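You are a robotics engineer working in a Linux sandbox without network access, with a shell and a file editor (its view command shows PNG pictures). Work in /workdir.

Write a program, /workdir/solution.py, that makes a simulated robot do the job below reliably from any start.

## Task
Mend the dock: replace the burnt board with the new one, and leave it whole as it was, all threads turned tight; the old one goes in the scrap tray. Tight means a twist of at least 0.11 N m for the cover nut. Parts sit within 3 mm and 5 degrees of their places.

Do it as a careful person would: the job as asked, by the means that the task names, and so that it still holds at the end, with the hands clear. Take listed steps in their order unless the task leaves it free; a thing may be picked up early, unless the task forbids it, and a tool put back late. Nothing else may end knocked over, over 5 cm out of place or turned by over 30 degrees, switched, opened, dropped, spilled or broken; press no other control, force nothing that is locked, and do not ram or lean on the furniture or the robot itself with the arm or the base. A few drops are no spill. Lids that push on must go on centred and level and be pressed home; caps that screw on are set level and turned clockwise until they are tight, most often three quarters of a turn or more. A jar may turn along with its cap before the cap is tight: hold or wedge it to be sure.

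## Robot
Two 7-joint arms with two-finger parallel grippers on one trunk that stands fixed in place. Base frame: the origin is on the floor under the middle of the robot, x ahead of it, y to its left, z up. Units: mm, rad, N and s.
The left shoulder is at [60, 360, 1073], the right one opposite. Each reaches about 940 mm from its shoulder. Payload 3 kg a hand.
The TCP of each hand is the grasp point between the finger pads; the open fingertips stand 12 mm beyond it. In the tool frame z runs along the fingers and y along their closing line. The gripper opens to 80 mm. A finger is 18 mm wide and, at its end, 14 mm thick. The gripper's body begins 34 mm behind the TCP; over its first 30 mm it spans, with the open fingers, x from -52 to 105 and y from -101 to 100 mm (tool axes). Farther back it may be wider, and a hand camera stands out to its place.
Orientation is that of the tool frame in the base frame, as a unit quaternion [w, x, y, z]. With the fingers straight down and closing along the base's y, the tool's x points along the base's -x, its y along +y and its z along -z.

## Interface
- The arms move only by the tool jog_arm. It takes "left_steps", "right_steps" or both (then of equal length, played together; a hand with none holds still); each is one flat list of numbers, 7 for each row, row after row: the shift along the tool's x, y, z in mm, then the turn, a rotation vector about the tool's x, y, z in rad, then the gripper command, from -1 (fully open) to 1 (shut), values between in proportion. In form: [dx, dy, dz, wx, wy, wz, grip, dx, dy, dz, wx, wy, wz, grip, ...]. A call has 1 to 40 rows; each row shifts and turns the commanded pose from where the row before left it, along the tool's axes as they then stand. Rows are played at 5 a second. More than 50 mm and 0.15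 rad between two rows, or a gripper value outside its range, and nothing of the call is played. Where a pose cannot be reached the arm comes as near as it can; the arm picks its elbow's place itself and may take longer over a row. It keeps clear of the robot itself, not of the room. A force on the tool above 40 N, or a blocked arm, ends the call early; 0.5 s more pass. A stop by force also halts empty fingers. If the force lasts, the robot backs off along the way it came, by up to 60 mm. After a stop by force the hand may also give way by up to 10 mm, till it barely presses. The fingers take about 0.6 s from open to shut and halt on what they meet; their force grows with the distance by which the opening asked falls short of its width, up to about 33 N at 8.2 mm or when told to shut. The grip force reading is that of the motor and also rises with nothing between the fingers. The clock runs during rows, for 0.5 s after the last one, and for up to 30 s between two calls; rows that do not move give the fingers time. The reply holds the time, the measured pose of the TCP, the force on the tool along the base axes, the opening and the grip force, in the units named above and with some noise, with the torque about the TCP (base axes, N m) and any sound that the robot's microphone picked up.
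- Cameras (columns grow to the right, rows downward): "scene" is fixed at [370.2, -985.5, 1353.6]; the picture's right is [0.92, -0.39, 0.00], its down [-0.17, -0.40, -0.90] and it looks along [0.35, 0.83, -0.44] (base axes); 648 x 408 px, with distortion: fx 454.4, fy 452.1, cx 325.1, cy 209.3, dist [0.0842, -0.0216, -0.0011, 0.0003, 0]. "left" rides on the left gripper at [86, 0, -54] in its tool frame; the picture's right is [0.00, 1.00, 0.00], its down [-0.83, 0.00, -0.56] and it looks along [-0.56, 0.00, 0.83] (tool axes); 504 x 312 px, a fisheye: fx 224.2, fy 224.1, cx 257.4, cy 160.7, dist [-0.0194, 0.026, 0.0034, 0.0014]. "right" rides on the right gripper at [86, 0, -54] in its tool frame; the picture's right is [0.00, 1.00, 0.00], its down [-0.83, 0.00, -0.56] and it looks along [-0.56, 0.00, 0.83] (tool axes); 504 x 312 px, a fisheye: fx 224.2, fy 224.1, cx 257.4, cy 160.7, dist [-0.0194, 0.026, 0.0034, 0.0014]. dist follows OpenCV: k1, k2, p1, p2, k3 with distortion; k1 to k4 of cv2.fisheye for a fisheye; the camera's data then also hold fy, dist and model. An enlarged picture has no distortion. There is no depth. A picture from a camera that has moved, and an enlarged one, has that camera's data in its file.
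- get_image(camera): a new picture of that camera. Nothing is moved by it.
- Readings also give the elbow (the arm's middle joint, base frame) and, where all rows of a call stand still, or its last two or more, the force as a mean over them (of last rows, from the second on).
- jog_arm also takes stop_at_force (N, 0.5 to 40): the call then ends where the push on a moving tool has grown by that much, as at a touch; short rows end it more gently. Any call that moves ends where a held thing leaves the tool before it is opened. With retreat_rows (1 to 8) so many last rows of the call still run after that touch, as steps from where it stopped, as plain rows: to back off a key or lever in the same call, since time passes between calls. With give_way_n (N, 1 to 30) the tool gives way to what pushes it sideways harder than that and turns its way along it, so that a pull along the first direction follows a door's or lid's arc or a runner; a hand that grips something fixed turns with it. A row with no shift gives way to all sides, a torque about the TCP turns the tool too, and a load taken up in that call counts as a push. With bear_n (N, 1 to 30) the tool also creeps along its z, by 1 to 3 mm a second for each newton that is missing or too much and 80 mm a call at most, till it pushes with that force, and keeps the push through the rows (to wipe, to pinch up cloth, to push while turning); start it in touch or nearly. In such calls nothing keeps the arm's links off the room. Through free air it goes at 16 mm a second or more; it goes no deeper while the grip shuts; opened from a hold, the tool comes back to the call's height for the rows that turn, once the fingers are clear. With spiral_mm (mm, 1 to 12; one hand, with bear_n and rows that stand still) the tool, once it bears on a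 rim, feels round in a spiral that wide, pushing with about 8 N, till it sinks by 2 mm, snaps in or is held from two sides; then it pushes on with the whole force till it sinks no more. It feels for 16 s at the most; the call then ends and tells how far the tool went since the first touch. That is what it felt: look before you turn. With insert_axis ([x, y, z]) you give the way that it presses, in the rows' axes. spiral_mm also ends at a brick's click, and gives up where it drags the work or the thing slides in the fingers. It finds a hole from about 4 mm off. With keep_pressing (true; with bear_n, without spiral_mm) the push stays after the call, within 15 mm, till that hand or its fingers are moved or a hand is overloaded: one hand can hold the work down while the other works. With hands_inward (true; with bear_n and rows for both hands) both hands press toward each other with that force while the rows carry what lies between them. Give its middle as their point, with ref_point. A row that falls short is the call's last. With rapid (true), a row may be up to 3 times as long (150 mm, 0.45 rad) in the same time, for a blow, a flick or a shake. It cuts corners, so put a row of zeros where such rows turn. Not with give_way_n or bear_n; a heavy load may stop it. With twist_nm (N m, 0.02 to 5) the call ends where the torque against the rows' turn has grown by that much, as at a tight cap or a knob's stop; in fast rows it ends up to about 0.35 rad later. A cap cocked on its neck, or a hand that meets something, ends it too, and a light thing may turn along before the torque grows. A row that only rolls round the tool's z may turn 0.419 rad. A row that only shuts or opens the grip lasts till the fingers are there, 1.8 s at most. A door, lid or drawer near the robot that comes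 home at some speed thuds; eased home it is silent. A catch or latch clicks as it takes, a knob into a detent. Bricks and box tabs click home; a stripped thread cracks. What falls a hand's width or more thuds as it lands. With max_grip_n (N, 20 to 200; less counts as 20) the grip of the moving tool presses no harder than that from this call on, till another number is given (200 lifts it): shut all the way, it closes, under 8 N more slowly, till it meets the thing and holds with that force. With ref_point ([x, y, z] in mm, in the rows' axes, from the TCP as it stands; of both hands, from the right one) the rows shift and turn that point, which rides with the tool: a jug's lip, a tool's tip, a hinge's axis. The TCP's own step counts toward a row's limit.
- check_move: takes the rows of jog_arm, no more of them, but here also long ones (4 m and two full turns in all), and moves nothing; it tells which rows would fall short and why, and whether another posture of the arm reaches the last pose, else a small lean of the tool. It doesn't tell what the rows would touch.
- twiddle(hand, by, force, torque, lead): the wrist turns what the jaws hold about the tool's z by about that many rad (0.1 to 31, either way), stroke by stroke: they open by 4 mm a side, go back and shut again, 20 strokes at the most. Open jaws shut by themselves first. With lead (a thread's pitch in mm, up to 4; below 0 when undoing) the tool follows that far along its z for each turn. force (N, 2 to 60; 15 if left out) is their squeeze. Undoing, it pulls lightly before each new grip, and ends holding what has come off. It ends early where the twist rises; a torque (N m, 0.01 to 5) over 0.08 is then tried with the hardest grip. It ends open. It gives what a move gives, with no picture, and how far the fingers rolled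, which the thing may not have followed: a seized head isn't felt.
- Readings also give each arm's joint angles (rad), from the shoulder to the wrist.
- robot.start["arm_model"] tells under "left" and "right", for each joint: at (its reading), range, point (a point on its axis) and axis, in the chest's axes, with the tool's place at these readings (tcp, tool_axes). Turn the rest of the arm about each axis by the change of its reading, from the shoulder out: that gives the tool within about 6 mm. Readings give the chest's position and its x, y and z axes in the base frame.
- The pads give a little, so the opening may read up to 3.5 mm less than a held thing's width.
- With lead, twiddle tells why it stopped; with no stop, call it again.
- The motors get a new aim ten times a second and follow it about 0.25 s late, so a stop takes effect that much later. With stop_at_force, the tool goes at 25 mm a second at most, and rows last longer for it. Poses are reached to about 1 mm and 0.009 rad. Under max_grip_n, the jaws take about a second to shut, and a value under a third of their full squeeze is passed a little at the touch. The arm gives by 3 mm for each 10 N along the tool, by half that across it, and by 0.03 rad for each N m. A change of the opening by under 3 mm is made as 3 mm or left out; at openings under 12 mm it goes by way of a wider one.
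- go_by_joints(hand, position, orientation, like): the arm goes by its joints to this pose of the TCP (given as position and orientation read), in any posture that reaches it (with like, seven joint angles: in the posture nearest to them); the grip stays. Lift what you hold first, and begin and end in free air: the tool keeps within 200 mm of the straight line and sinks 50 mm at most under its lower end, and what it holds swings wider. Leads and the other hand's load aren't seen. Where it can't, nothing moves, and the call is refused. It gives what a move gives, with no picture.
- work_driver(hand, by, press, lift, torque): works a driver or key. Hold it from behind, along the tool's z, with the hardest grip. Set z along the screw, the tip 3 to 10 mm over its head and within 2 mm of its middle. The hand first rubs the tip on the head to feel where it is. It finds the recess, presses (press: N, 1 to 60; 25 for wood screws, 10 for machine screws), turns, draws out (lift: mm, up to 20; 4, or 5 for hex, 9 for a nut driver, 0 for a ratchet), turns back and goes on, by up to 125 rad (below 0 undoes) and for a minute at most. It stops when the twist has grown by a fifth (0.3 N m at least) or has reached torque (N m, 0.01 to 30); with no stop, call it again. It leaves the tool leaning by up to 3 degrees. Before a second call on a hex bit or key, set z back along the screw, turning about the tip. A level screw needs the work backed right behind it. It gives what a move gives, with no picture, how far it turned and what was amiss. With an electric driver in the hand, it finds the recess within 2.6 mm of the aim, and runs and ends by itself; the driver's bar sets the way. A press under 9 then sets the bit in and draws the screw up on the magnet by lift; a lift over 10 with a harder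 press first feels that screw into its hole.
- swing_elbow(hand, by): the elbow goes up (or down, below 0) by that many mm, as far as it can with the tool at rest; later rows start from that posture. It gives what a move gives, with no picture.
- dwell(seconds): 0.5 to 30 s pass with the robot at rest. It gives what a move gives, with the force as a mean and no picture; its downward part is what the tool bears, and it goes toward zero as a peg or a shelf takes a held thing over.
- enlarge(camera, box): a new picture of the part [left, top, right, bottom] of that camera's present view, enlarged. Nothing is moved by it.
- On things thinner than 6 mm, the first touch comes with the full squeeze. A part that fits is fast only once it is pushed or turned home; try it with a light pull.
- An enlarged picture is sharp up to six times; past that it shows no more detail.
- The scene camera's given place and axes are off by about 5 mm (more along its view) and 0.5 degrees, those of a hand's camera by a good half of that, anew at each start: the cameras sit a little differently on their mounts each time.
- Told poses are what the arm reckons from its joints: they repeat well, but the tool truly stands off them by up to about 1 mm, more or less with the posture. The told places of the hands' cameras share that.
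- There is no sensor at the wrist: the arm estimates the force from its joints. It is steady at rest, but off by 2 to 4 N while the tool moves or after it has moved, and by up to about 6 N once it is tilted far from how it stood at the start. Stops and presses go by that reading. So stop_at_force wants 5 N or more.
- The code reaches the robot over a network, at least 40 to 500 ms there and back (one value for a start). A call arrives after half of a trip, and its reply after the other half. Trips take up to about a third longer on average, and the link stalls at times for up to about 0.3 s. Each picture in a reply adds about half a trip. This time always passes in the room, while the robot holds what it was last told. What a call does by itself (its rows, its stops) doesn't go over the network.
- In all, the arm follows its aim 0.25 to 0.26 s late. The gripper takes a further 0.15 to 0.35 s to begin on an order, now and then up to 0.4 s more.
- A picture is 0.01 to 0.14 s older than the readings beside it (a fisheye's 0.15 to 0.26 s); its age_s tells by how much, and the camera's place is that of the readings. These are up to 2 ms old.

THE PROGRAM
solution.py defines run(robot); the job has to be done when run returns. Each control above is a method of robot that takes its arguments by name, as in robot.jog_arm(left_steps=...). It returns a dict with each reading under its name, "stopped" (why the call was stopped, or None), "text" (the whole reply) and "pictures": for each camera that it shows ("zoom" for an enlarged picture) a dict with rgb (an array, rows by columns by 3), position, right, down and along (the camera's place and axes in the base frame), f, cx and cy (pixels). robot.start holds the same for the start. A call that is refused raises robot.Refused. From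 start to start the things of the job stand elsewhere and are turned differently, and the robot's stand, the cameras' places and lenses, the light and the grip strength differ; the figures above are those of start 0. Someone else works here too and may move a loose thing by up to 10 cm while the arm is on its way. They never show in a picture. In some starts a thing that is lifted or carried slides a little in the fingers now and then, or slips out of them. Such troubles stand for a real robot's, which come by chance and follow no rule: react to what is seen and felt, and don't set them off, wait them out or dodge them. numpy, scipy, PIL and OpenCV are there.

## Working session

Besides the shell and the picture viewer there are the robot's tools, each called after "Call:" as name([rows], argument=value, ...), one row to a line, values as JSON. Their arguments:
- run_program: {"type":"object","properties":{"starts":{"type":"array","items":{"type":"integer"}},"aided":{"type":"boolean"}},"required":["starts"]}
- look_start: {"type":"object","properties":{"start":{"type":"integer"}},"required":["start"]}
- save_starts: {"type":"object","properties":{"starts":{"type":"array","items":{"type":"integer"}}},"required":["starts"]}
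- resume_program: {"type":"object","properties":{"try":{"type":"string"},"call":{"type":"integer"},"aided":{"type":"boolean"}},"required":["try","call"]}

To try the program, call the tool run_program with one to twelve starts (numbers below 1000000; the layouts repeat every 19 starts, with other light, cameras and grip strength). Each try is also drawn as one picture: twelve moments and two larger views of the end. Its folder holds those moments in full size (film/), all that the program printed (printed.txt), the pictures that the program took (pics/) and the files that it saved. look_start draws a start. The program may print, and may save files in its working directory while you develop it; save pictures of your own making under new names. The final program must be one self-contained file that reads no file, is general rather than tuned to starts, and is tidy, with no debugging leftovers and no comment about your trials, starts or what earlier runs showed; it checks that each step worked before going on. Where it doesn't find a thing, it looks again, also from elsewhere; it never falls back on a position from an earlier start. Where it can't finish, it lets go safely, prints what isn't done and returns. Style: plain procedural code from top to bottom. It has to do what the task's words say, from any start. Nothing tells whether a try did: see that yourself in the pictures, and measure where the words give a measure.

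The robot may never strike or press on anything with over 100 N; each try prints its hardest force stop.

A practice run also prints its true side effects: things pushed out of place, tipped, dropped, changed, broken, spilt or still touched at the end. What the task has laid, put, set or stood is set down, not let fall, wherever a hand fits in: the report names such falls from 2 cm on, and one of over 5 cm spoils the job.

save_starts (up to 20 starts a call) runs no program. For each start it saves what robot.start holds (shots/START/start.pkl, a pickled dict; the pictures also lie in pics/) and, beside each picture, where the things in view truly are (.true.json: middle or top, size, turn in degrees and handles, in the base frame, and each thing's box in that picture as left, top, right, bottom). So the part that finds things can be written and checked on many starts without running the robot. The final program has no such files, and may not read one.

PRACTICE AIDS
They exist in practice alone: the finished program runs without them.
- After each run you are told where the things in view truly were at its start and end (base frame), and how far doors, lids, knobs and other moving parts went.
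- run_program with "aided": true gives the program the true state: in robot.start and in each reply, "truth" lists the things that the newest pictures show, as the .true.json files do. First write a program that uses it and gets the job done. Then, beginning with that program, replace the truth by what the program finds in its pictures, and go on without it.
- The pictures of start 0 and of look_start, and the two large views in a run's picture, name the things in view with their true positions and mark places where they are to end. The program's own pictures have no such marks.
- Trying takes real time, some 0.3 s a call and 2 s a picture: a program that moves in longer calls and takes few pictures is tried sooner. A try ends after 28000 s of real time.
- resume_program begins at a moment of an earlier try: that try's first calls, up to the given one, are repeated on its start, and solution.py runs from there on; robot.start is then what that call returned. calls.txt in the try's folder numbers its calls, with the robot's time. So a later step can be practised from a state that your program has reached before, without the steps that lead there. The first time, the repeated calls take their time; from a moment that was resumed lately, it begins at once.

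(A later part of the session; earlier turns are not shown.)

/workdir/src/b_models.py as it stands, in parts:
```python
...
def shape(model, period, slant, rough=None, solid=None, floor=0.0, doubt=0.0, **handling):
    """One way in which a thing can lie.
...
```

Call:
run_program(starts=[48,49,50,51,52,53,54,55,56,57,58,59])

```text
start 48: the program ran to its end; ended at 1403 s after 335 calls; force stops 0; side effects: none; picture: runs/033_start48/film.png
truly, at the start (base frame, mm): dock housing middle [628.0, 68.0, 881.0], turned -89.0 degrees; new board middle [665.0, 186.0, 870.0], turned 14.0 degrees; dock cover middle [628.0, 68.0, 904.0], turned -89.0 degrees; cover nut middle [627.0, 124.0, 902.0], turned -89.0 degrees; cover nut middle [629.0, 12.0, 902.0], turned -89.0 degrees; scrap tray top [605.0, -102.0, 862.0], turned -154.0 degrees; scrap tray middle [605.0, -102.0, 870.0], turned -154.0 degrees; foam pad middle [622.0, 199.0, 862.0], turned -86.0 degrees; repair mat middle [635.0, 39.0, 854.0], turned -86.0 degrees; cover glass middle [820.0, 410.0, 851.0], turned -94.0 degrees; printed spacer block middle [820.0, 250.0, 857.0], turned -85.0 degrees; needle file middle [781.0, 9.0, 855.0], turned -90.0 degrees; audio board middle [810.0, 570.0, 853.0], turned -96.0 degrees; front panel middle [880.0, -83.0, 856.0], turned -86.0 degrees; dock leaflet middle [637.0, -497.0, 983.0], turned -94.0 degrees; keyboard circuit board middle [846.0, 23.0, 857.0], turned -88.0 degrees
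truly, at the end (base frame, mm): dock housing middle [625.0, 68.0, 881.0], turned -89.0 degrees; dock cover middle [625.0, 69.0, 904.0], turned -89.0 degrees; cover nut middle [625.0, 124.0, 902.0], turned -156.0 degrees; cover nut middle [626.0, 12.0, 902.0], turned 180.0 degrees; burnt board middle [600.0, -103.0, 870.0], turned -98.0 degrees; scrap tray top [605.0, -102.0, 862.0], turned -154.0 degrees; dock leaflet middle [637.0, -497.0, 983.0], turned -94.0 degrees
truly, parts that move: escape key switch slides from 0 (shut) to 0 (open) mm: -0 at the start, -0 to -0 on the way, -0 at the end; tilde key switch slides from 0 (shut) to 0 (open) mm: -0 at the start, -0 to -0 on the way, -0 at the end; rewind key switch slides from 0 (shut) to 0 (open) mm: -0 at the start, -0 to -0 on the way, -0 at the end; tab key switch slides from 0 (shut) to 0 (open) mm: -0 at the start, -0 to -0 on the way, -0 at the end; quote key switch slides from 0 (shut) to 0 (open) mm: -0 at the start, -0 to -0 on the way, -0 at the end; menu key switch slides from 0 (shut) to 0 (open) mm: -0 at the start, -0 to -0 on the way, -0 at the end; function key switch slides from 0 (shut) to 0 (open) mm: -0 at the start, -0 to -0 on the way, -0 at the end; control key switch slides from 0 (shut) to 0 (open) mm: -0 at the start, -0 to -0 on the way, -0 at the end
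The dock is mended.

start 49: the program ran to its end; ended at 1432 s after 362 calls; force stops 0; side effects: none; picture: runs/033_start49/film.png
truly, at the start (base frame, mm): dock housing middle [691.0, -71.0, 881.0], turned -97.0 degrees; new board middle [724.0, 119.0, 872.0], turned -27.0 degrees; dock cover middle [691.0, -71.0, 904.0], turned -97.0 degrees; cover nut middle [698.0, -16.0, 902.0], turned -97.0 degrees; cover nut middle [685.0, -127.0, 902.0], turned -97.0 degrees; scrap tray top [666.0, -231.0, 862.0], turned -95.0 degrees; foam pad middle [696.0, 96.0, 862.0], turned -95.0 degrees; scrap tray middle [666.0, -231.0, 870.0], turned -95.0 degrees; repair mat middle [681.0, -63.0, 854.0], turned -95.0 degrees; needle file middle [831.0, -41.0, 855.0], turned -90.0 degrees; printed spacer block middle [870.0, 200.0, 857.0], turned -85.0 degrees; dock leaflet middle [697.0, -539.0, 983.0], turned -91.0 degrees
truly, at the end (base frame, mm): dock housing middle [689.0, -72.0, 881.0], turned -97.0 degrees; new board middle [689.0, -72.0, 876.0], turned -97.0 degrees; shield can middle [689.0, -72.0, 876.0], turned -97.0 degrees; dock cover middle [689.0, -72.0, 904.0], turned -97.0 degrees; cover nut middle [696.0, -16.0, 902.0], turned -172.0 degrees; cover nut middle [683.0, -128.0, 902.0], turned 43.0 degrees; burnt board middle [673.0, -235.0, 870.0], turned 82.0 degrees; scrap tray top [666.0, -231.0, 862.0], turned -95.0 degrees; dock leaflet middle [697.0, -539.0, 983.0], turned -91.0 degrees
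truly, parts that move: function key switch slides from 0 (shut) to 0 (open) mm: -0 at the start, -0 to -0 on the way, -0 at the end; quote key switch slides from 0 (shut) to 0 (open) mm: -0 at the start, -0 to -0 on the way, -0 at the end; shift key switch slides from 0 (shut) to 0 (open) mm: -0 at the start, -0 to -0 on the way, -0 at the end; tilde key switch slides from 0 (shut) to 0 (open) mm: -0 at the start, -0 to -0 on the way, -0 at the end; tab key switch slides from 0 (shut) to 0 (open) mm: -0 at the start, -0 to -0 on the way, -0 at the end; escape key switch slides from 0 (shut) to 0 (open) mm: -0 at the start, -0 to -0 on the way, -0 at the end; control key switch slides from 0 (shut) to 0 (open) mm: -0 at the start, -0 to -0 on the way, -0 at the end; rewind key switch slides from 0 (shut) to 0 (open) mm: -0 at the start, -0 to -0 on the way, -0 at the end
The dock is mended.

start 50: the program ran to its end; ended at 1333 s after 336 calls; force stops 0; side effects: none; picture: runs/033_start50/film.png
truly, at the start (base frame, mm): dock housing middle [711.0, 174.0, 881.0], turned -85.0 degrees; new board middle [683.0, 303.0, 871.0], turned -176.0 degrees; dock cover middle [711.0, 174.0, 904.0], turned -85.0 degrees; cover nut middle [706.0, 230.0, 902.0], turned -85.0 degrees; cover nut middle [716.0, 119.0, 902.0], turned -85.0 degrees; scrap tray top [697.0, 27.0, 862.0], turned -91.0 degrees; scrap tray middle [697.0, 27.0, 870.0], turned -91.0 degrees; dock leaflet middle [711.0, -383.0, 983.0], turned -90.0 degrees; foam pad middle [701.0, 355.0, 862.0], turned -91.0 degrees; repair mat middle [699.0, 195.0, 854.0], turned -91.0 degrees; front panel middle [930.0, 67.0, 856.0], turned -86.0 degrees; soldering iron cord middle [951.0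, -297.0, 857.0]; needle file middle [831.0, 159.0, 855.0], turned -90.0 degrees; antistatic zip bag middle [969.0, 66.0, 857.0], turned -86.0 degrees; brass tip cleaner middle [980.0, -320.0, 870.0], turned -90.0 degrees
truly, at the end (base frame, mm): dock housing middle [710.0, 174.0, 881.0], turned -84.0 degrees; dock cover middle [710.0, 175.0, 904.0], turned -85.0 degrees; cover nut middle [705.0, 230.0, 902.0], turned -144.0 degrees; cover nut middle [716.0, 118.0, 902.0], turned -140.0 degrees; burnt board middle [701.0, 23.0, 870.0], turned -96.0 degrees; scrap tray top [697.0, 27.0, 862.0], turned -91.0 degrees; dock leaflet middle [711.0, -383.0, 983.0], turned -90.0 degrees; foam pad middle [701.0, 356.0, 862.0], turned -91.0 degrees
truly, parts that move: escape key switch slides from 0 (shut) to 0 (open) mm: -0 at the start, -0 to -0 on the way, -0 at the end; tilde key switch slides from 0 (shut) to 0 (open) mm: -0 at the start, -0 to -0 on the way, -0 at the end; tab key switch slides from 0 (shut) to 0 (open) mm: -0 at the start, -0 to -0 on the way, -0 at the end; quote key switch slides from 0 (shut) to 0 (open) mm: -0 at the start, -0 to -0 on the way, -0 at the end; shift key switch slides from 0 (shut) to 0 (open) mm: -0 at the start, -0 to -0 on the way, -0 at the end; function key switch slides from 0 (shut) to 0 (open) mm: -0 at the start, -0 to -0 on the way, -0 at the end; rewind key switch slides from 0 (shut) to 0 (open) mm: -0 at the start, -0 to -0 on the way, -0 at the end; one key switch slides from 0 (shut) to 0 (open) mm: -0 at the start, -0 to -0 on the way, -0 at the end
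The dock is mended.

start 51: the program ran to its end; ended at 1436 s after 370 calls; force stops 0; side effects: none; picture: runs/033_start51/film.png
truly, at the start (base frame, mm): dock housing middle [718.0, -1.0, 881.0], turned -101.0 degrees; new board middle [650.0, 177.0, 866.0], turned 79.0 degrees; dock cover middle [718.0, -1.0, 904.0], turned -101.0 degrees; cover nut middle [728.0, 55.0, 902.0], turned -101.0 degrees; cover nut middle [707.0, -56.0, 902.0], turned -101.0 degrees; scrap tray top [715.0, -185.0, 862.0], turned -91.0 degrees; scrap tray middle [715.0, -185.0, 870.0], turned -91.0 degrees; foam pad middle [720.0, 143.0, 862.0], turned -91.0 degrees; repair mat middle [718.0, -17.0, 854.0], turned -91.0 degrees; dock leaflet middle [749.0, -488.0, 983.0], turned -89.0 degrees
truly, at the end (base frame, mm): dock housing middle [716.0, -1.0, 881.0], turned -101.0 degrees; shield can middle [716.0, -2.0, 876.0], turned -101.0 degrees; dock cover middle [715.0, -1.0, 904.0], turned -101.0 degrees; cover nut middle [726.0, 54.0, 902.0], turned -142.0 degrees; cover nut middle [705.0, -56.0, 902.0], turned 174.0 degrees; burnt board middle [723.0, -188.0, 870.0], turned 90.0 degrees; scrap tray top [716.0, -185.0, 862.0], turned -91.0 degrees; dock leaflet middle [749.0, -488.0, 983.0], turned -89.0 degrees
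truly, parts that move: tilde key switch slides from 0 (shut) to 0 (open) mm: -0 at the start, -0 to -0 on the way, -0 at the end; quote key switch slides from 0 (shut) to 0 (open) mm: -0 at the start, -0 to -0 on the way, -0 at the end; function key switch slides from 0 (shut) to 0 (open) mm: -0 at the start, -0 to -0 on the way, -0 at the end; escape key switch slides from 0 (shut) to 0 (open) mm: -0 at the start, -0 to -0 on the way, -0 at the end; tab key switch slides from 0 (shut) to 0 (open) mm: -0 at the start, -0 to -0 on the way, -0 at the end; shift key switch slides from 0 (shut) to 0 (open) mm: -0 at the start, -0 to -0 on the way, -0 at the end; q key switch slides from 0 (shut) to 0 (open) mm: -0 at the start, -0 to -0 on the way, -0 at the end; rewind key switch slides from 0 (shut) to 0 (open) mm: -0 at the start, -0 to -0 on the way, -0 at the end
Setback: the cover lies otherwise than planned for.
The dock is mended.

start 52: the program ran to its end; ended at 1319 s after 357 calls; force stops 0; side effects: none; picture: runs/033_start52/film.png
truly, at the start (base frame, mm): dock housing middle [699.0, 82.0, 881.0], turned -88.0 degrees; new board middle [747.0, 255.0, 871.0], turned -35.0 degrees; dock cover middle [699.0, 82.0, 904.0], turned -88.0 degrees; cover nut middle [698.0, 138.0, 902.0], turned -88.0 degrees; cover nut middle [701.0, 26.0, 902.0], turned -88.0 degrees; scrap tray top [716.0, -69.0, 862.0], turned -164.0 degrees; foam pad middle [709.0, 244.0, 862.0], turned -90.0 degrees; dock leaflet middle [689.0, -397.0, 983.0], turned -89.0 degrees; repair mat middle [708.0, 84.0, 854.0], turned -90.0 degrees; scrap tray middle [716.0, -69.0, 870.0], turned -164.0 degrees; needle file middle [831.0, 109.0, 855.0], turned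 -90.0 degrees; printed spacer block middle [870.0, 350.0, 857.0], turned -85.0 degrees
truly, at the end (base frame, mm): dock housing middle [695.0, 82.0, 881.0], turned -89.0 degrees; dock cover middle [696.0, 82.0, 904.0], turned -89.0 degrees; cover nut middle [694.0, 138.0, 902.0], turned -145.0 degrees; cover nut middle [696.0, 26.0, 902.0], turned -135.0 degrees; burnt board middle [699.0, -71.0, 870.0], turned -74.0 degrees; scrap tray top [716.0, -68.0, 862.0], turned -164.0 degrees; dock leaflet middle [689.0, -397.0, 983.0], turned -89.0 degrees
truly, parts that move: function key switch slides from 0 (shut) to 0 (open) mm: -0 at the start, -0 to -0 on the way, -0 at the end; quote key switch slides from 0 (shut) to 0 (open) mm: -0 at the start, -0 to -0 on the way, -0 at the end; shift key switch slides from 0 (shut) to 0 (open) mm: -0 at the start, -0 to -0 on the way, -0 at the end; tilde key switch slides from 0 (shut) to 0 (open) mm: -0 at the start, -0 to -0 on the way, -0 at the end; tab key switch slides from 0 (shut) to 0 (open) mm: -0 at the start, -0 to -0 on the way, -0 at the end; escape key switch slides from 0 (shut) to 0 (open) mm: -0 at the start, -0 to -0 on the way, -0 at the end; a key switch slides from 0 (shut) to 0 (open) mm: -0 at the start, -0 to -0 on the way, -0 at the end; control key switch slides from 0 (shut) to 0 (open) mm: -0 at the start, -0 to -0 on the way, -0 at the end
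Setback: the shield lies otherwise than planned for.
The dock is mended.

start 53: the program ran to its end; ended at 1522 s after 399 calls; force stops 0; side effects: none; picture: runs/033_start53/film.png
truly, at the start (base frame, mm): dock housing middle [778.0, -33.0, 881.0], turned -92.0 degrees; new board middle [702.0, 139.0, 866.0], turned 100.0 degrees; dock cover middle [778.0, -33.0, 904.0], turned -92.0 degrees; cover nut middle [779.0, 23.0, 902.0], turned -92.0 degrees; cover nut middle [776.0, -89.0, 902.0], turned -92.0 degrees; scrap tray top [750.0, -223.0, 862.0], turned -91.0 degrees; scrap tray middle [750.0, -223.0, 870.0], turned -91.0 degrees; dock leaflet middle [717.0, -525.0, 983.0], turned -89.0 degrees; repair mat middle [752.0, -55.0, 854.0], turned -91.0 degrees; foam pad middle [755.0, 105.0, 862.0], turned -91.0 degrees
truly, at the end (base frame, mm): dock housing middle [777.0, -32.0, 881.0], turned -91.0 degrees; new board middle [776.0, -32.0, 876.0], turned -92.0 degrees; dock cover middle [777.0, -32.0, 904.0], turned -91.0 degrees; cover nut middle [778.0, 24.0, 902.0], turned -62.0 degrees; cover nut middle [775.0, -88.0, 902.0], turned 25.0 degrees; burnt board middle [754.0, -228.0, 870.0], turned 82.0 degrees; scrap tray top [750.0, -223.0, 862.0], turned -91.0 degrees; dock leaflet middle [717.0, -525.0, 983.0], turned -89.0 degrees
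truly, parts that move: tilde key switch slides from 0 (shut) to 0 (open) mm: -0 at the start, -0 to -0 on the way, -0 at the end; quote key switch slides from 0 (shut) to 0 (open) mm: -0 at the start, -0 to -0 on the way, -0 at the end; escape key switch slides from 0 (shut) to 0 (open) mm: -0 at the start, -0 to -0 on the way, -0 at the end; tab key switch slides from 0 (shut) to 0 (open) mm: -0 at the start, -0 to -0 on the way, -0 at the end; function key switch slides from 0 (shut) to 0 (open) mm: -0 at the start, -0 to -0 on the way, -0 at the end; shift key switch slides from 0 (shut) to 0 (open) mm: -0 at the start, -0 to -0 on the way, -0 at the end; one key switch slides from 0 (shut) to 0 (open) mm: -0 at the start, -0 to -0 on the way, -0 at the end; menu key switch slides from 0 (shut) to 0 (open) mm: -0 at the start, -0 to -0 on the way, -0 at the end
The dock is mended.

start 54: the program ran to its end; ended at 1383 s after 363 calls; force stops 0; side effects: none; picture: runs/033_start54/film.png
truly, at the start (base frame, mm): dock housing middle [634.0, 76.0, 881.0], turned -96.0 degrees; new board middle [585.0, 273.0, 866.0], turned -117.0 degrees; dock cover middle [634.0, 76.0, 904.0], turned -96.0 degrees; cover nut middle [640.0, 132.0, 902.0], turned -96.0 degrees; cover nut middle [628.0, 20.0, 902.0], turned -96.0 degrees; scrap tray top [649.0, -98.0, 862.0], turned 107.0 degrees; scrap tray middle [649.0, -98.0, 870.0], turned 107.0 degrees; dock leaflet middle [637.0, -430.0, 983.0], turned -94.0 degrees; repair mat middle [618.0, 44.0, 854.0], turned -91.0 degrees; foam pad middle [619.0, 204.0, 862.0], turned -91.0 degrees; needle file middle [781.0, 9.0, 855.0], turned -90.0 degrees; front panel middle [880.0, -83.0, 856.0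], turned -86.0 degrees; keyboard circuit board middle [846.0, 23.0, 857.0], turned -88.0 degrees; antistatic zip bag middle [919.0, -84.0, 857.0], turned -86.0 degrees; soldering mat middle [916.0, -83.0, 853.0], turned -90.0 degrees
truly, at the end (base frame, mm): dock housing middle [632.0, 76.0, 881.0], turned -96.0 degrees; dock cover middle [632.0, 76.0, 904.0], turned -96.0 degrees; cover nut middle [638.0, 131.0, 902.0], turned -131.0 degrees; cover nut middle [626.0, 20.0, 902.0], turned 166.0 degrees; burnt board middle [649.0, -102.0, 870.0], turned -85.0 degrees; scrap tray top [649.0, -98.0, 862.0], turned 107.0 degrees; dock leaflet middle [637.0, -430.0, 983.0], turned -94.0 degrees
truly, parts that move: escape key switch slides from 0 (shut) to 0 (open) mm: -0 at the start, -0 to -0 on the way, -0 at the end; tilde key switch slides from 0 (shut) to 0 (open) mm: -0 at the start, -0 to -0 on the way, -0 at the end; rewind key switch slides from 0 (shut) to 0 (open) mm: -0 at the start, -0 to -0 on the way, -0 at the end; tab key switch slides from 0 (shut) to 0 (open) mm: -0 at the start, -0 to -0 on the way, -0 at the end; quote key switch slides from 0 (shut) to 0 (open) mm: -0 at the start, -0 to -0 on the way, -0 at the end; menu key switch slides from 0 (shut) to 0 (open) mm: -0 at the start, -0 to -0 on the way, -0 at the end; one key switch slides from 0 (shut) to 0 (open) mm: -0 at the start, -0 to -0 on the way, -0 at the end; up key switch slides from 0 (shut) to 0 (open) mm: -0 at the start, -0 to -0 on the way, -0 at the end
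Setback: the left nut lies otherwise than planned for.
The dock is mended.

start 55: the program ran to its end; ended at 1276 s after 344 calls; force stops 0; side effects: none; picture: runs/033_start55/film.png
truly, at the start (base frame, mm): dock housing middle [670.0, 168.0, 881.0], turned -95.0 degrees; new board middle [723.0, 297.0, 871.0], turned 40.0 degrees; dock cover middle [670.0, 168.0, 904.0], turned -95.0 degrees; cover nut middle [674.0, 224.0, 902.0], turned -95.0 degrees; cover nut middle [665.0, 112.0, 902.0], turned -95.0 degrees; scrap tray top [673.0, 1.0, 862.0], turned -93.0 degrees; scrap tray middle [673.0, 1.0, 870.0], turned -93.0 degrees; foam pad middle [690.0, 328.0, 862.0], turned -93.0 degrees; dock leaflet middle [686.0, -315.0, 983.0], turned -95.0 degrees; repair mat middle [682.0, 169.0, 854.0], turned -93.0 degrees; needle file middle [831.0, 109.0, 855.0], turned -90.0 degrees; printed spacer block middle [870.0, 350.0, 857.0], turned -85.0 degrees; cover glass middle [870.0, 510.0, 851.0], turned -94.0 degrees; front panel middle [930.0, 17.0, 856.0], turned -86.0 degrees
truly, at the end (base frame, mm): dock housing middle [667.0, 170.0, 881.0], turned -95.0 degrees; dock cover middle [667.0, 170.0, 904.0], turned -95.0 degrees; cover nut middle [672.0, 225.0, 902.0], turned -141.0 degrees; cover nut middle [662.0, 114.0, 902.0], turned -148.0 degrees; burnt board middle [677.0, -3.0, 870.0], turned -88.0 degrees; scrap tray top [674.0, 1.0, 862.0], turned -93.0 degrees; dock leaflet middle [686.0, -315.0, 983.0], turned -95.0 degrees
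truly, parts that move: escape key switch slides from 0 (shut) to 0 (open) mm: -0 at the start, -0 to -0 on the way, -0 at the end; tilde key switch slides from 0 (shut) to 0 (open) mm: -0 at the start, -0 to -0 on the way, -0 at the end; rewind key switch slides from 0 (shut) to 0 (open) mm: -0 at the start, -0 to -0 on the way, -0 at the end; tab key switch slides from 0 (shut) to 0 (open) mm: -0 at the start, -0 to -0 on the way, -0 at the end; quote key switch slides from 0 (shut) to 0 (open) mm: -0 at the start, -0 to -0 on the way, -0 at the end; menu key switch slides from 0 (shut) to 0 (open) mm: -0 at the start, -0 to -0 on the way, -0 at the end; up key switch slides from 0 (shut) to 0 (open) mm: -0 at the start, -0 to -0 on the way, -0 at the end; quieter key switch slides from 0 (shut) to 0 (open) mm: -0 at the start, -0 to -0 on the way, -0 at the end
The dock is mended.

start 56: the program ran to its end; ended at 1326 s after 339 calls; force stops 0; side effects: none; picture: runs/033_start56/film.png
truly, at the start (base frame, mm): dock housing middle [617.0, -7.0, 881.0], turned -84.0 degrees; new board middle [584.0, 159.0, 872.0], turned 159.0 degrees; dock cover middle [617.0, -7.0, 904.0], turned -84.0 degrees; cover nut middle [611.0, 49.0, 902.0], turned -84.0 degrees; cover nut middle [623.0, -62.0, 902.0], turned -84.0 degrees; scrap tray top [616.0, -155.0, 862.0], turned -89.0 degrees; scrap tray middle [616.0, -155.0, 870.0], turned -89.0 degrees; dock leaflet middle [645.0, -481.0, 983.0], turned -92.0 degrees; foam pad middle [608.0, 172.0, 862.0], turned -89.0 degrees; repair mat middle [612.0, 13.0, 854.0], turned -89.0 degrees; printed spacer block middle [820.0, 250.0, 857.0], turned -85.0 degrees; needle file middle [781.0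, 9.0, 855.0], turned -90.0 degrees; front panel middle [880.0, -83.0, 856.0], turned -86.0 degrees
truly, at the end (base frame, mm): dock housing middle [615.0, -5.0, 881.0], turned -84.0 degrees; dock cover middle [615.0, -5.0, 904.0], turned -83.0 degrees; cover nut middle [609.0, 50.0, 902.0], turned -29.0 degrees; cover nut middle [621.0, -61.0, 902.0], turned -136.0 degrees; burnt board middle [625.0, -160.0, 870.0], turned -90.0 degrees; scrap tray top [616.0, -155.0, 862.0], turned -89.0 degrees; dock leaflet middle [645.0, -481.0, 983.0], turned -92.0 degrees
truly, parts that move: escape key switch slides from 0 (shut) to 0 (open) mm: -0 at the start, -0 to -0 on the way, -0 at the end; tilde key switch slides from 0 (shut) to 0 (open) mm: -0 at the start, -0 to -0 on the way, -0 at the end; rewind key switch slides from 0 (shut) to 0 (open) mm: -0 at the start, -0 to -0 on the way, -0 at the end; tab key switch slides from 0 (shut) to 0 (open) mm: -0 at the start, -0 to -0 on the way, -0 at the end; quote key switch slides from 0 (shut) to 0 (open) mm: -0 at the start, -0 to -0 on the way, -0 at the end; function key switch slides from 0 (shut) to 0 (open) mm: -0 at the start, -0 to -0 on the way, -0 at the end; shift key switch slides from 0 (shut) to 0 (open) mm: -0 at the start, -0 to -0 on the way, -0 at the end
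The dock is mended.

start 57: the program ran to its end; ended at 1434 s after 358 calls; force stops 0; side effects: none; picture: runs/033_start57/film.png
truly, at the start (base frame, mm): dock housing middle [756.0, 119.0, 881.0], turned -96.0 degrees; new board middle [849.0, 306.0, 866.0], turned 170.0 degrees; dock cover middle [756.0, 119.0, 904.0], turned -96.0 degrees; cover nut middle [762.0, 175.0, 902.0], turned -96.0 degrees; cover nut middle [749.0, 64.0, 902.0], turned -96.0 degrees; scrap tray top [764.0, -65.0, 862.0], turned -91.0 degrees; foam pad middle [767.0, 263.0, 862.0], turned -91.0 degrees; scrap tray middle [764.0, -65.0, 870.0], turned -91.0 degrees; repair mat middle [765.0, 103.0, 854.0], turned -91.0 degrees
truly, at the end (base frame, mm): dock housing middle [754.0, 120.0, 881.0], turned -97.0 degrees; new board middle [754.0, 120.0, 876.0], turned -97.0 degrees; shield can middle [754.0, 119.0, 876.0], turned -97.0 degrees; dock cover middle [754.0, 120.0, 904.0], turned -97.0 degrees; cover nut middle [761.0, 175.0, 902.0], turned 173.0 degrees; cover nut middle [747.0, 64.0, 902.0], turned -142.0 degrees; burnt board middle [752.0, -71.0, 870.0], turned 93.0 degrees; scrap tray top [764.0, -65.0, 862.0], turned -91.0 degrees; dock leaflet middle [783.0, -472.0, 983.0], turned -88.0 degrees
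truly, parts that move: escape key switch slides from 0 (shut) to 0 (open) mm: -0 at the start, -0 to -0 on the way, -0 at the end; tilde key switch slides from 0 (shut) to 0 (open) mm: -0 at the start, -0 to -0 on the way, -0 at the end; rewind key switch slides from 0 (shut) to 0 (open) mm: -0 at the start, -0 to -0 on the way, -0 at the end; tab key switch slides from 0 (shut) to 0 (open) mm: -0 at the start, -0 to -0 on the way, -0 at the end; quote key switch slides from 0 (shut) to 0 (open) mm: -0 at the start, -0 to -0 on the way, -0 at the end; menu key switch slides from 0 (shut) to 0 (open) mm: -0 at the start, -0 to -0 on the way, -0 at the end; one key switch slides from 0 (shut) to 0 (open) mm: -0 at the start, -0 to -0 on the way, -0 at the end; shift key switch slides from 0 (shut) to 0 (open) mm: -0 at the start, -0 to -0 on the way, -0 at the end
The dock is mended.

start 58: the program ran to its end; ended at 1335 s after 383 calls; force stops 0; side effects: none; picture: runs/033_start58/film.png
truly, at the start (base frame, mm): dock housing middle [653.0, 141.0, 881.0], turned -95.0 degrees; new board middle [640.0, 360.0, 866.0], turned -21.0 degrees; dock cover middle [653.0, 141.0, 904.0], turned -95.0 degrees; cover nut middle [658.0, 197.0, 902.0], turned -95.0 degrees; cover nut middle [648.0, 85.0, 902.0], turned -95.0 degrees; scrap tray top [611.0, -26.0, 862.0], turned -152.0 degrees; scrap tray middle [611.0, -26.0, 870.0], turned -152.0 degrees; foam pad middle [633.0, 287.0, 862.0], turned -90.0 degrees; repair mat middle [634.0, 127.0, 854.0], turned -90.0 degrees; printed spacer block middle [820.0, 350.0, 857.0], turned -85.0 degrees; needle file middle [781.0, 109.0, 855.0], turned -90.0 degrees
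truly, at the end (base frame, mm): dock housing middle [656.0, 140.0, 881.0], turned -94.0 degrees; dock cover middle [656.0, 141.0, 904.0], turned -94.0 degrees; cover nut middle [660.0, 196.0, 902.0], turned -164.0 degrees; cover nut middle [652.0, 85.0, 902.0], turned -143.0 degrees; burnt board middle [614.0, -24.0, 870.0], turned -106.0 degrees; scrap tray top [612.0, -26.0, 862.0], turned -152.0 degrees; dock leaflet middle [629.0, -429.0, 983.0], turned -89.0 degrees; foam pad middle [634.0, 287.0, 862.0], turned -90.0 degrees
truly, parts that move: tilde key switch slides from 0 (shut) to 0 (open) mm: -0 at the start, -0 to -0 on the way, -0 at the end; escape key switch slides from 0 (shut) to 0 (open) mm: -0 at the start, -0 to -0 on the way, -0 at the end; quote key switch slides from 0 (shut) to 0 (open) mm: -0 at the start, -0 to -0 on the way, -0 at the end; function key switch slides from 0 (shut) to 0 (open) mm: -0 at the start, -0 to -0 on the way, -0 at the end; tab key switch slides from 0 (shut) to 0 (open) mm: -0 at the start, -0 to -0 on the way, -0 at the end; rewind key switch slides from 0 (shut) to 0 (open) mm: -0 at the start, -0 to -0 on the way, -0 at the end; menu key switch slides from 0 (shut) to 0 (open) mm: -0 at the start, -0 to -0 on the way, -0 at the end; one key switch slides from 0 (shut) to 0 (open) mm: -0 at the start, -0 to -0 on the way, -0 at the end
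Setback: the shield did not go into its place.
The dock is mended.

start 59: the program ran to its end; ended at 1325 s after 362 calls; force stops 0; side effects: none; picture: runs/033_start59/film.png
truly, at the start (base frame, mm): dock housing middle [640.0, -55.0, 881.0], turned -97.0 degrees; new board middle [699.0, 86.0, 866.0], turned -105.0 degrees; dock cover middle [640.0, -55.0, 904.0], turned -97.0 degrees; cover nut middle [647.0, 1.0, 902.0], turned -97.0 degrees; cover nut middle [634.0, -110.0, 902.0], turned -97.0 degrees; scrap tray top [626.0, -210.0, 862.0], turned -95.0 degrees; foam pad middle [654.0, 117.0, 862.0], turned -95.0 degrees; repair mat middle [640.0, -43.0, 854.0], turned -95.0 degrees; scrap tray middle [626.0, -210.0, 870.0], turned -95.0 degrees; printed spacer block middle [820.0, 200.0, 857.0], turned -85.0 degrees; needle file middle [781.0, -41.0, 855.0], turned -90.0 degrees; keyboard circuit board middle [846.0, -27.0, 857.0], turned -88.0 degrees; cover glass middle [820.0, 360.0, 851.0], turned -94.0 degrees
truly, at the end (base frame, mm): dock housing middle [639.0, -54.0, 881.0], turned -97.0 degrees; shield can middle [639.0, -55.0, 876.0], turned -97.0 degrees; dock cover middle [639.0, -54.0, 904.0], turned -97.0 degrees; cover nut middle [646.0, 1.0, 902.0], turned -147.0 degrees; cover nut middle [632.0, -110.0, 902.0], turned 169.0 degrees; burnt board middle [614.0, -202.0, 870.0], turned -95.0 degrees; scrap tray top [626.0, -210.0, 862.0], turned -95.0 degrees; dock leaflet middle [634.0, -588.0, 983.0], turned -94.0 degrees
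truly, parts that move: tilde key switch slides from 0 (shut) to 0 (open) mm: -0 at the start, -0 to -0 on the way, -0 at the end; quote key switch slides from 0 (shut) to 0 (open) mm: -0 at the start, -0 to -0 on the way, -0 at the end; function key switch slides from 0 (shut) to 0 (open) mm: -0 at the start, -0 to -0 on the way, -0 at the end; tab key switch slides from 0 (shut) to 0 (open) mm: -0 at the start, -0 to -0 on the way, -0 at the end; escape key switch slides from 0 (shut) to 0 (open) mm: -0 at the start, -0 to -0 on the way, -0 at the end; shift key switch slides from 0 (shut) to 0 (open) mm: -0 at the start, -0 to -0 on the way, -0 at the end; one key switch slides from 0 (shut) to 0 (open) mm: -0 at the start, -0 to -0 on the way, -0 at the end; a key switch slides from 0 (shut) to 0 (open) mm: -0 at the start, -0 to -0 on the way, -0 at the end
Setback: the cover lies otherwise than planned for.
The dock is mended.
```

View /workdir/runs/033_start58/film.png

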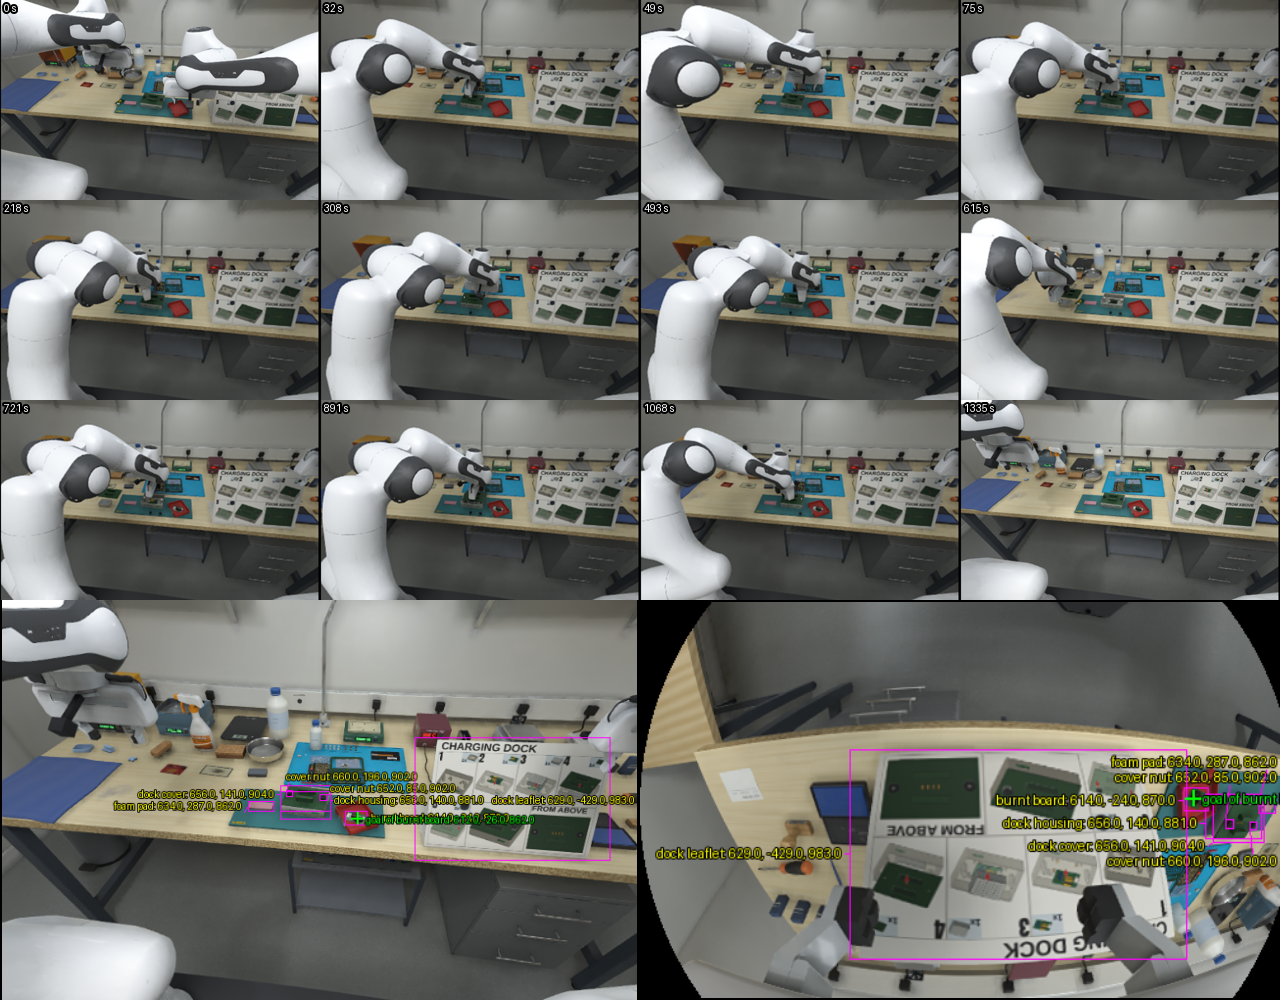

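```bash
cd /workdir && ls runs/033_start58 && ls runs/033_start58/pics | head -8 && ls runs/033_start58/pics | wc -l && head -5 runs/033_start58/calls.txt | cut -c1-250 && grep -n twiddle runs/033_start58/calls.txt | cut -c1-400; cat dev/sv.py
```

```text
calls.txt
film
film.png
pics
printed.txt
solution.py
000_left.json
000_left.png
000_right.json
000_right.png
000_scene.json
000_scene.png
004_left.json
004_left.png
220
1 4.4 s jog_arm
2 6.8 s jog_arm
3 6.8 s get_image
4 7.2 s enlarge
5 11.7 s jog_arm
45:45 145.6 s twiddle
46:46 217.8 s twiddle
47:47 261.2 s twiddle
76:76 376.2 s twiddle
77:77 449.0 s twiddle
78:78 492.7 s twiddle
326:326 1006.8 s twiddle
328:328 1068.1 s twiddle
330:330 1094.2 s twiddle
364:364 1215.8 s twiddle
366:366 1277.0 s twiddle
368:368 1302.9 s twiddle
# sv.py OUT run:n,n,... [run:n..]  -> sheet of views with their best fit
exec(open('/workdir/dev/vt.py').read())
ims=[];raw='raw' in sys.argv;size=480
for a in sys.argv[2:]:
    if ':' not in a: continue
    run,ns=a.split(':');meta=runviews(run)
    for n in map(int,ns.split(',')):
        m=meta[n];v=mv(m)
        it=[]
        if m['fits'] and not raw:
            b=max(m['fits'],key=lambda f:f['score']);it=[(model_of(b['name']),b['pose'])]
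            if m['load'] and m['load']!=b['name'] and not('nut' in m['load'] and 'nut' in b['name']): v=masked(m)
        if raw: v['seen'][:]=1
        im=overlay(v,it,crop=False);s=min(640/im.shape[1],size/im.shape[0]);im=cv2.resize(im,None,fx=s,fy=s,interpolation=cv2.INTER_AREA)
        o=np.zeros((size,640,3),np.uint8);o[:im.shape[0],:im.shape[1]]=im[:size,:640];cv2.putText(o,run[-7:]+' v%d'%n,(5,size-8),0,0.6,(0,255,255),1);ims.append(o)
sheet(ims,sys.argv[1],min(3,len(ims)) if len(ims)!=4 else 2)
```

```bash
cd /workdir && cat > dev/proof.py <<'EOF'
import cv2,glob,numpy as np,sys,json
def tile(f,t):
    im=cv2.imread(f);s=min(320/im.shape[1],240/im.shape[0]);im=cv2.resize(im,None,fx=s,fy=s,interpolation=cv2.INTER_AREA)
    o=np.zeros((240,320,3),np.uint8);o[:im.shape[0],:im.shape[1]]=im[:240,:320];cv2.putText(o,t+' '+f.split('/')[-1][:3],(4,232),0,0.55,(0,255,255),2);return o
rows=[]
for run in sys.argv[2:]:
    fs=sorted(glob.glob(f'runs/{run}/pics/*zoom*.png'))
    yel=[];grid=[]
    for f in fs:
        im=cv2.imread(f).astype(np.float32)+4;b,g,r=im.transpose(2,0,1)
        y=((np.log(g/b)>0.8)&(np.log(g/r)>-0.6)&(np.log(g/r)<0.05)&(r>60)).astype(np.uint8)
        n,_,st,_=cv2.connectedComponentsWithStats(y)
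        yel.append(st[1:,4].max()/y.size if n>1 else 0)
        lv=np.log(cv2.GaussianBlur(im.max(axis=2),(0,0),0.8)+8);gr=cv2.morphologyEx(lv,cv2.MORPH_CLOSE,np.ones((21,21),np.uint8))
        p=cv2.SimpleBlobDetector_Params();p.minArea,p.minDistBetweenBlobs,p.minConvexity=5,4,0.85
        ok,c=cv2.findCirclesGrid(np.uint8(255*np.exp(lv-gr)),(7,5),blobDetector=cv2.SimpleBlobDetector_create(p))
        grid.append(np.ptp(c.reshape(-1,2),axis=0).max()/im.shape[1] if ok else 0)
    yel=np.array(yel);grid=np.array(grid)
    kb=np.flatnonzero(yel>0.012)[-1];ks=np.flatnonzero(grid>0.3)[-1]
    rows.append(np.hstack([tile(fs[kb],run[-2:]+' board'),tile(fs[ks],run[-2:]+' shield'),tile(fs[-1],run[-2:]+' tray')]))
h=len(rows)//2
cv2.imwrite(sys.argv[1],np.hstack([np.vstack(rows[:h]),np.vstack(rows[h:])]))
EOF
OMP_NUM_THREADS=1 python3 dev/proof.py dev/proof33.png $(for i in $(seq 48 59); do echo 033_start$i; done)
```

```text
(no output)
```

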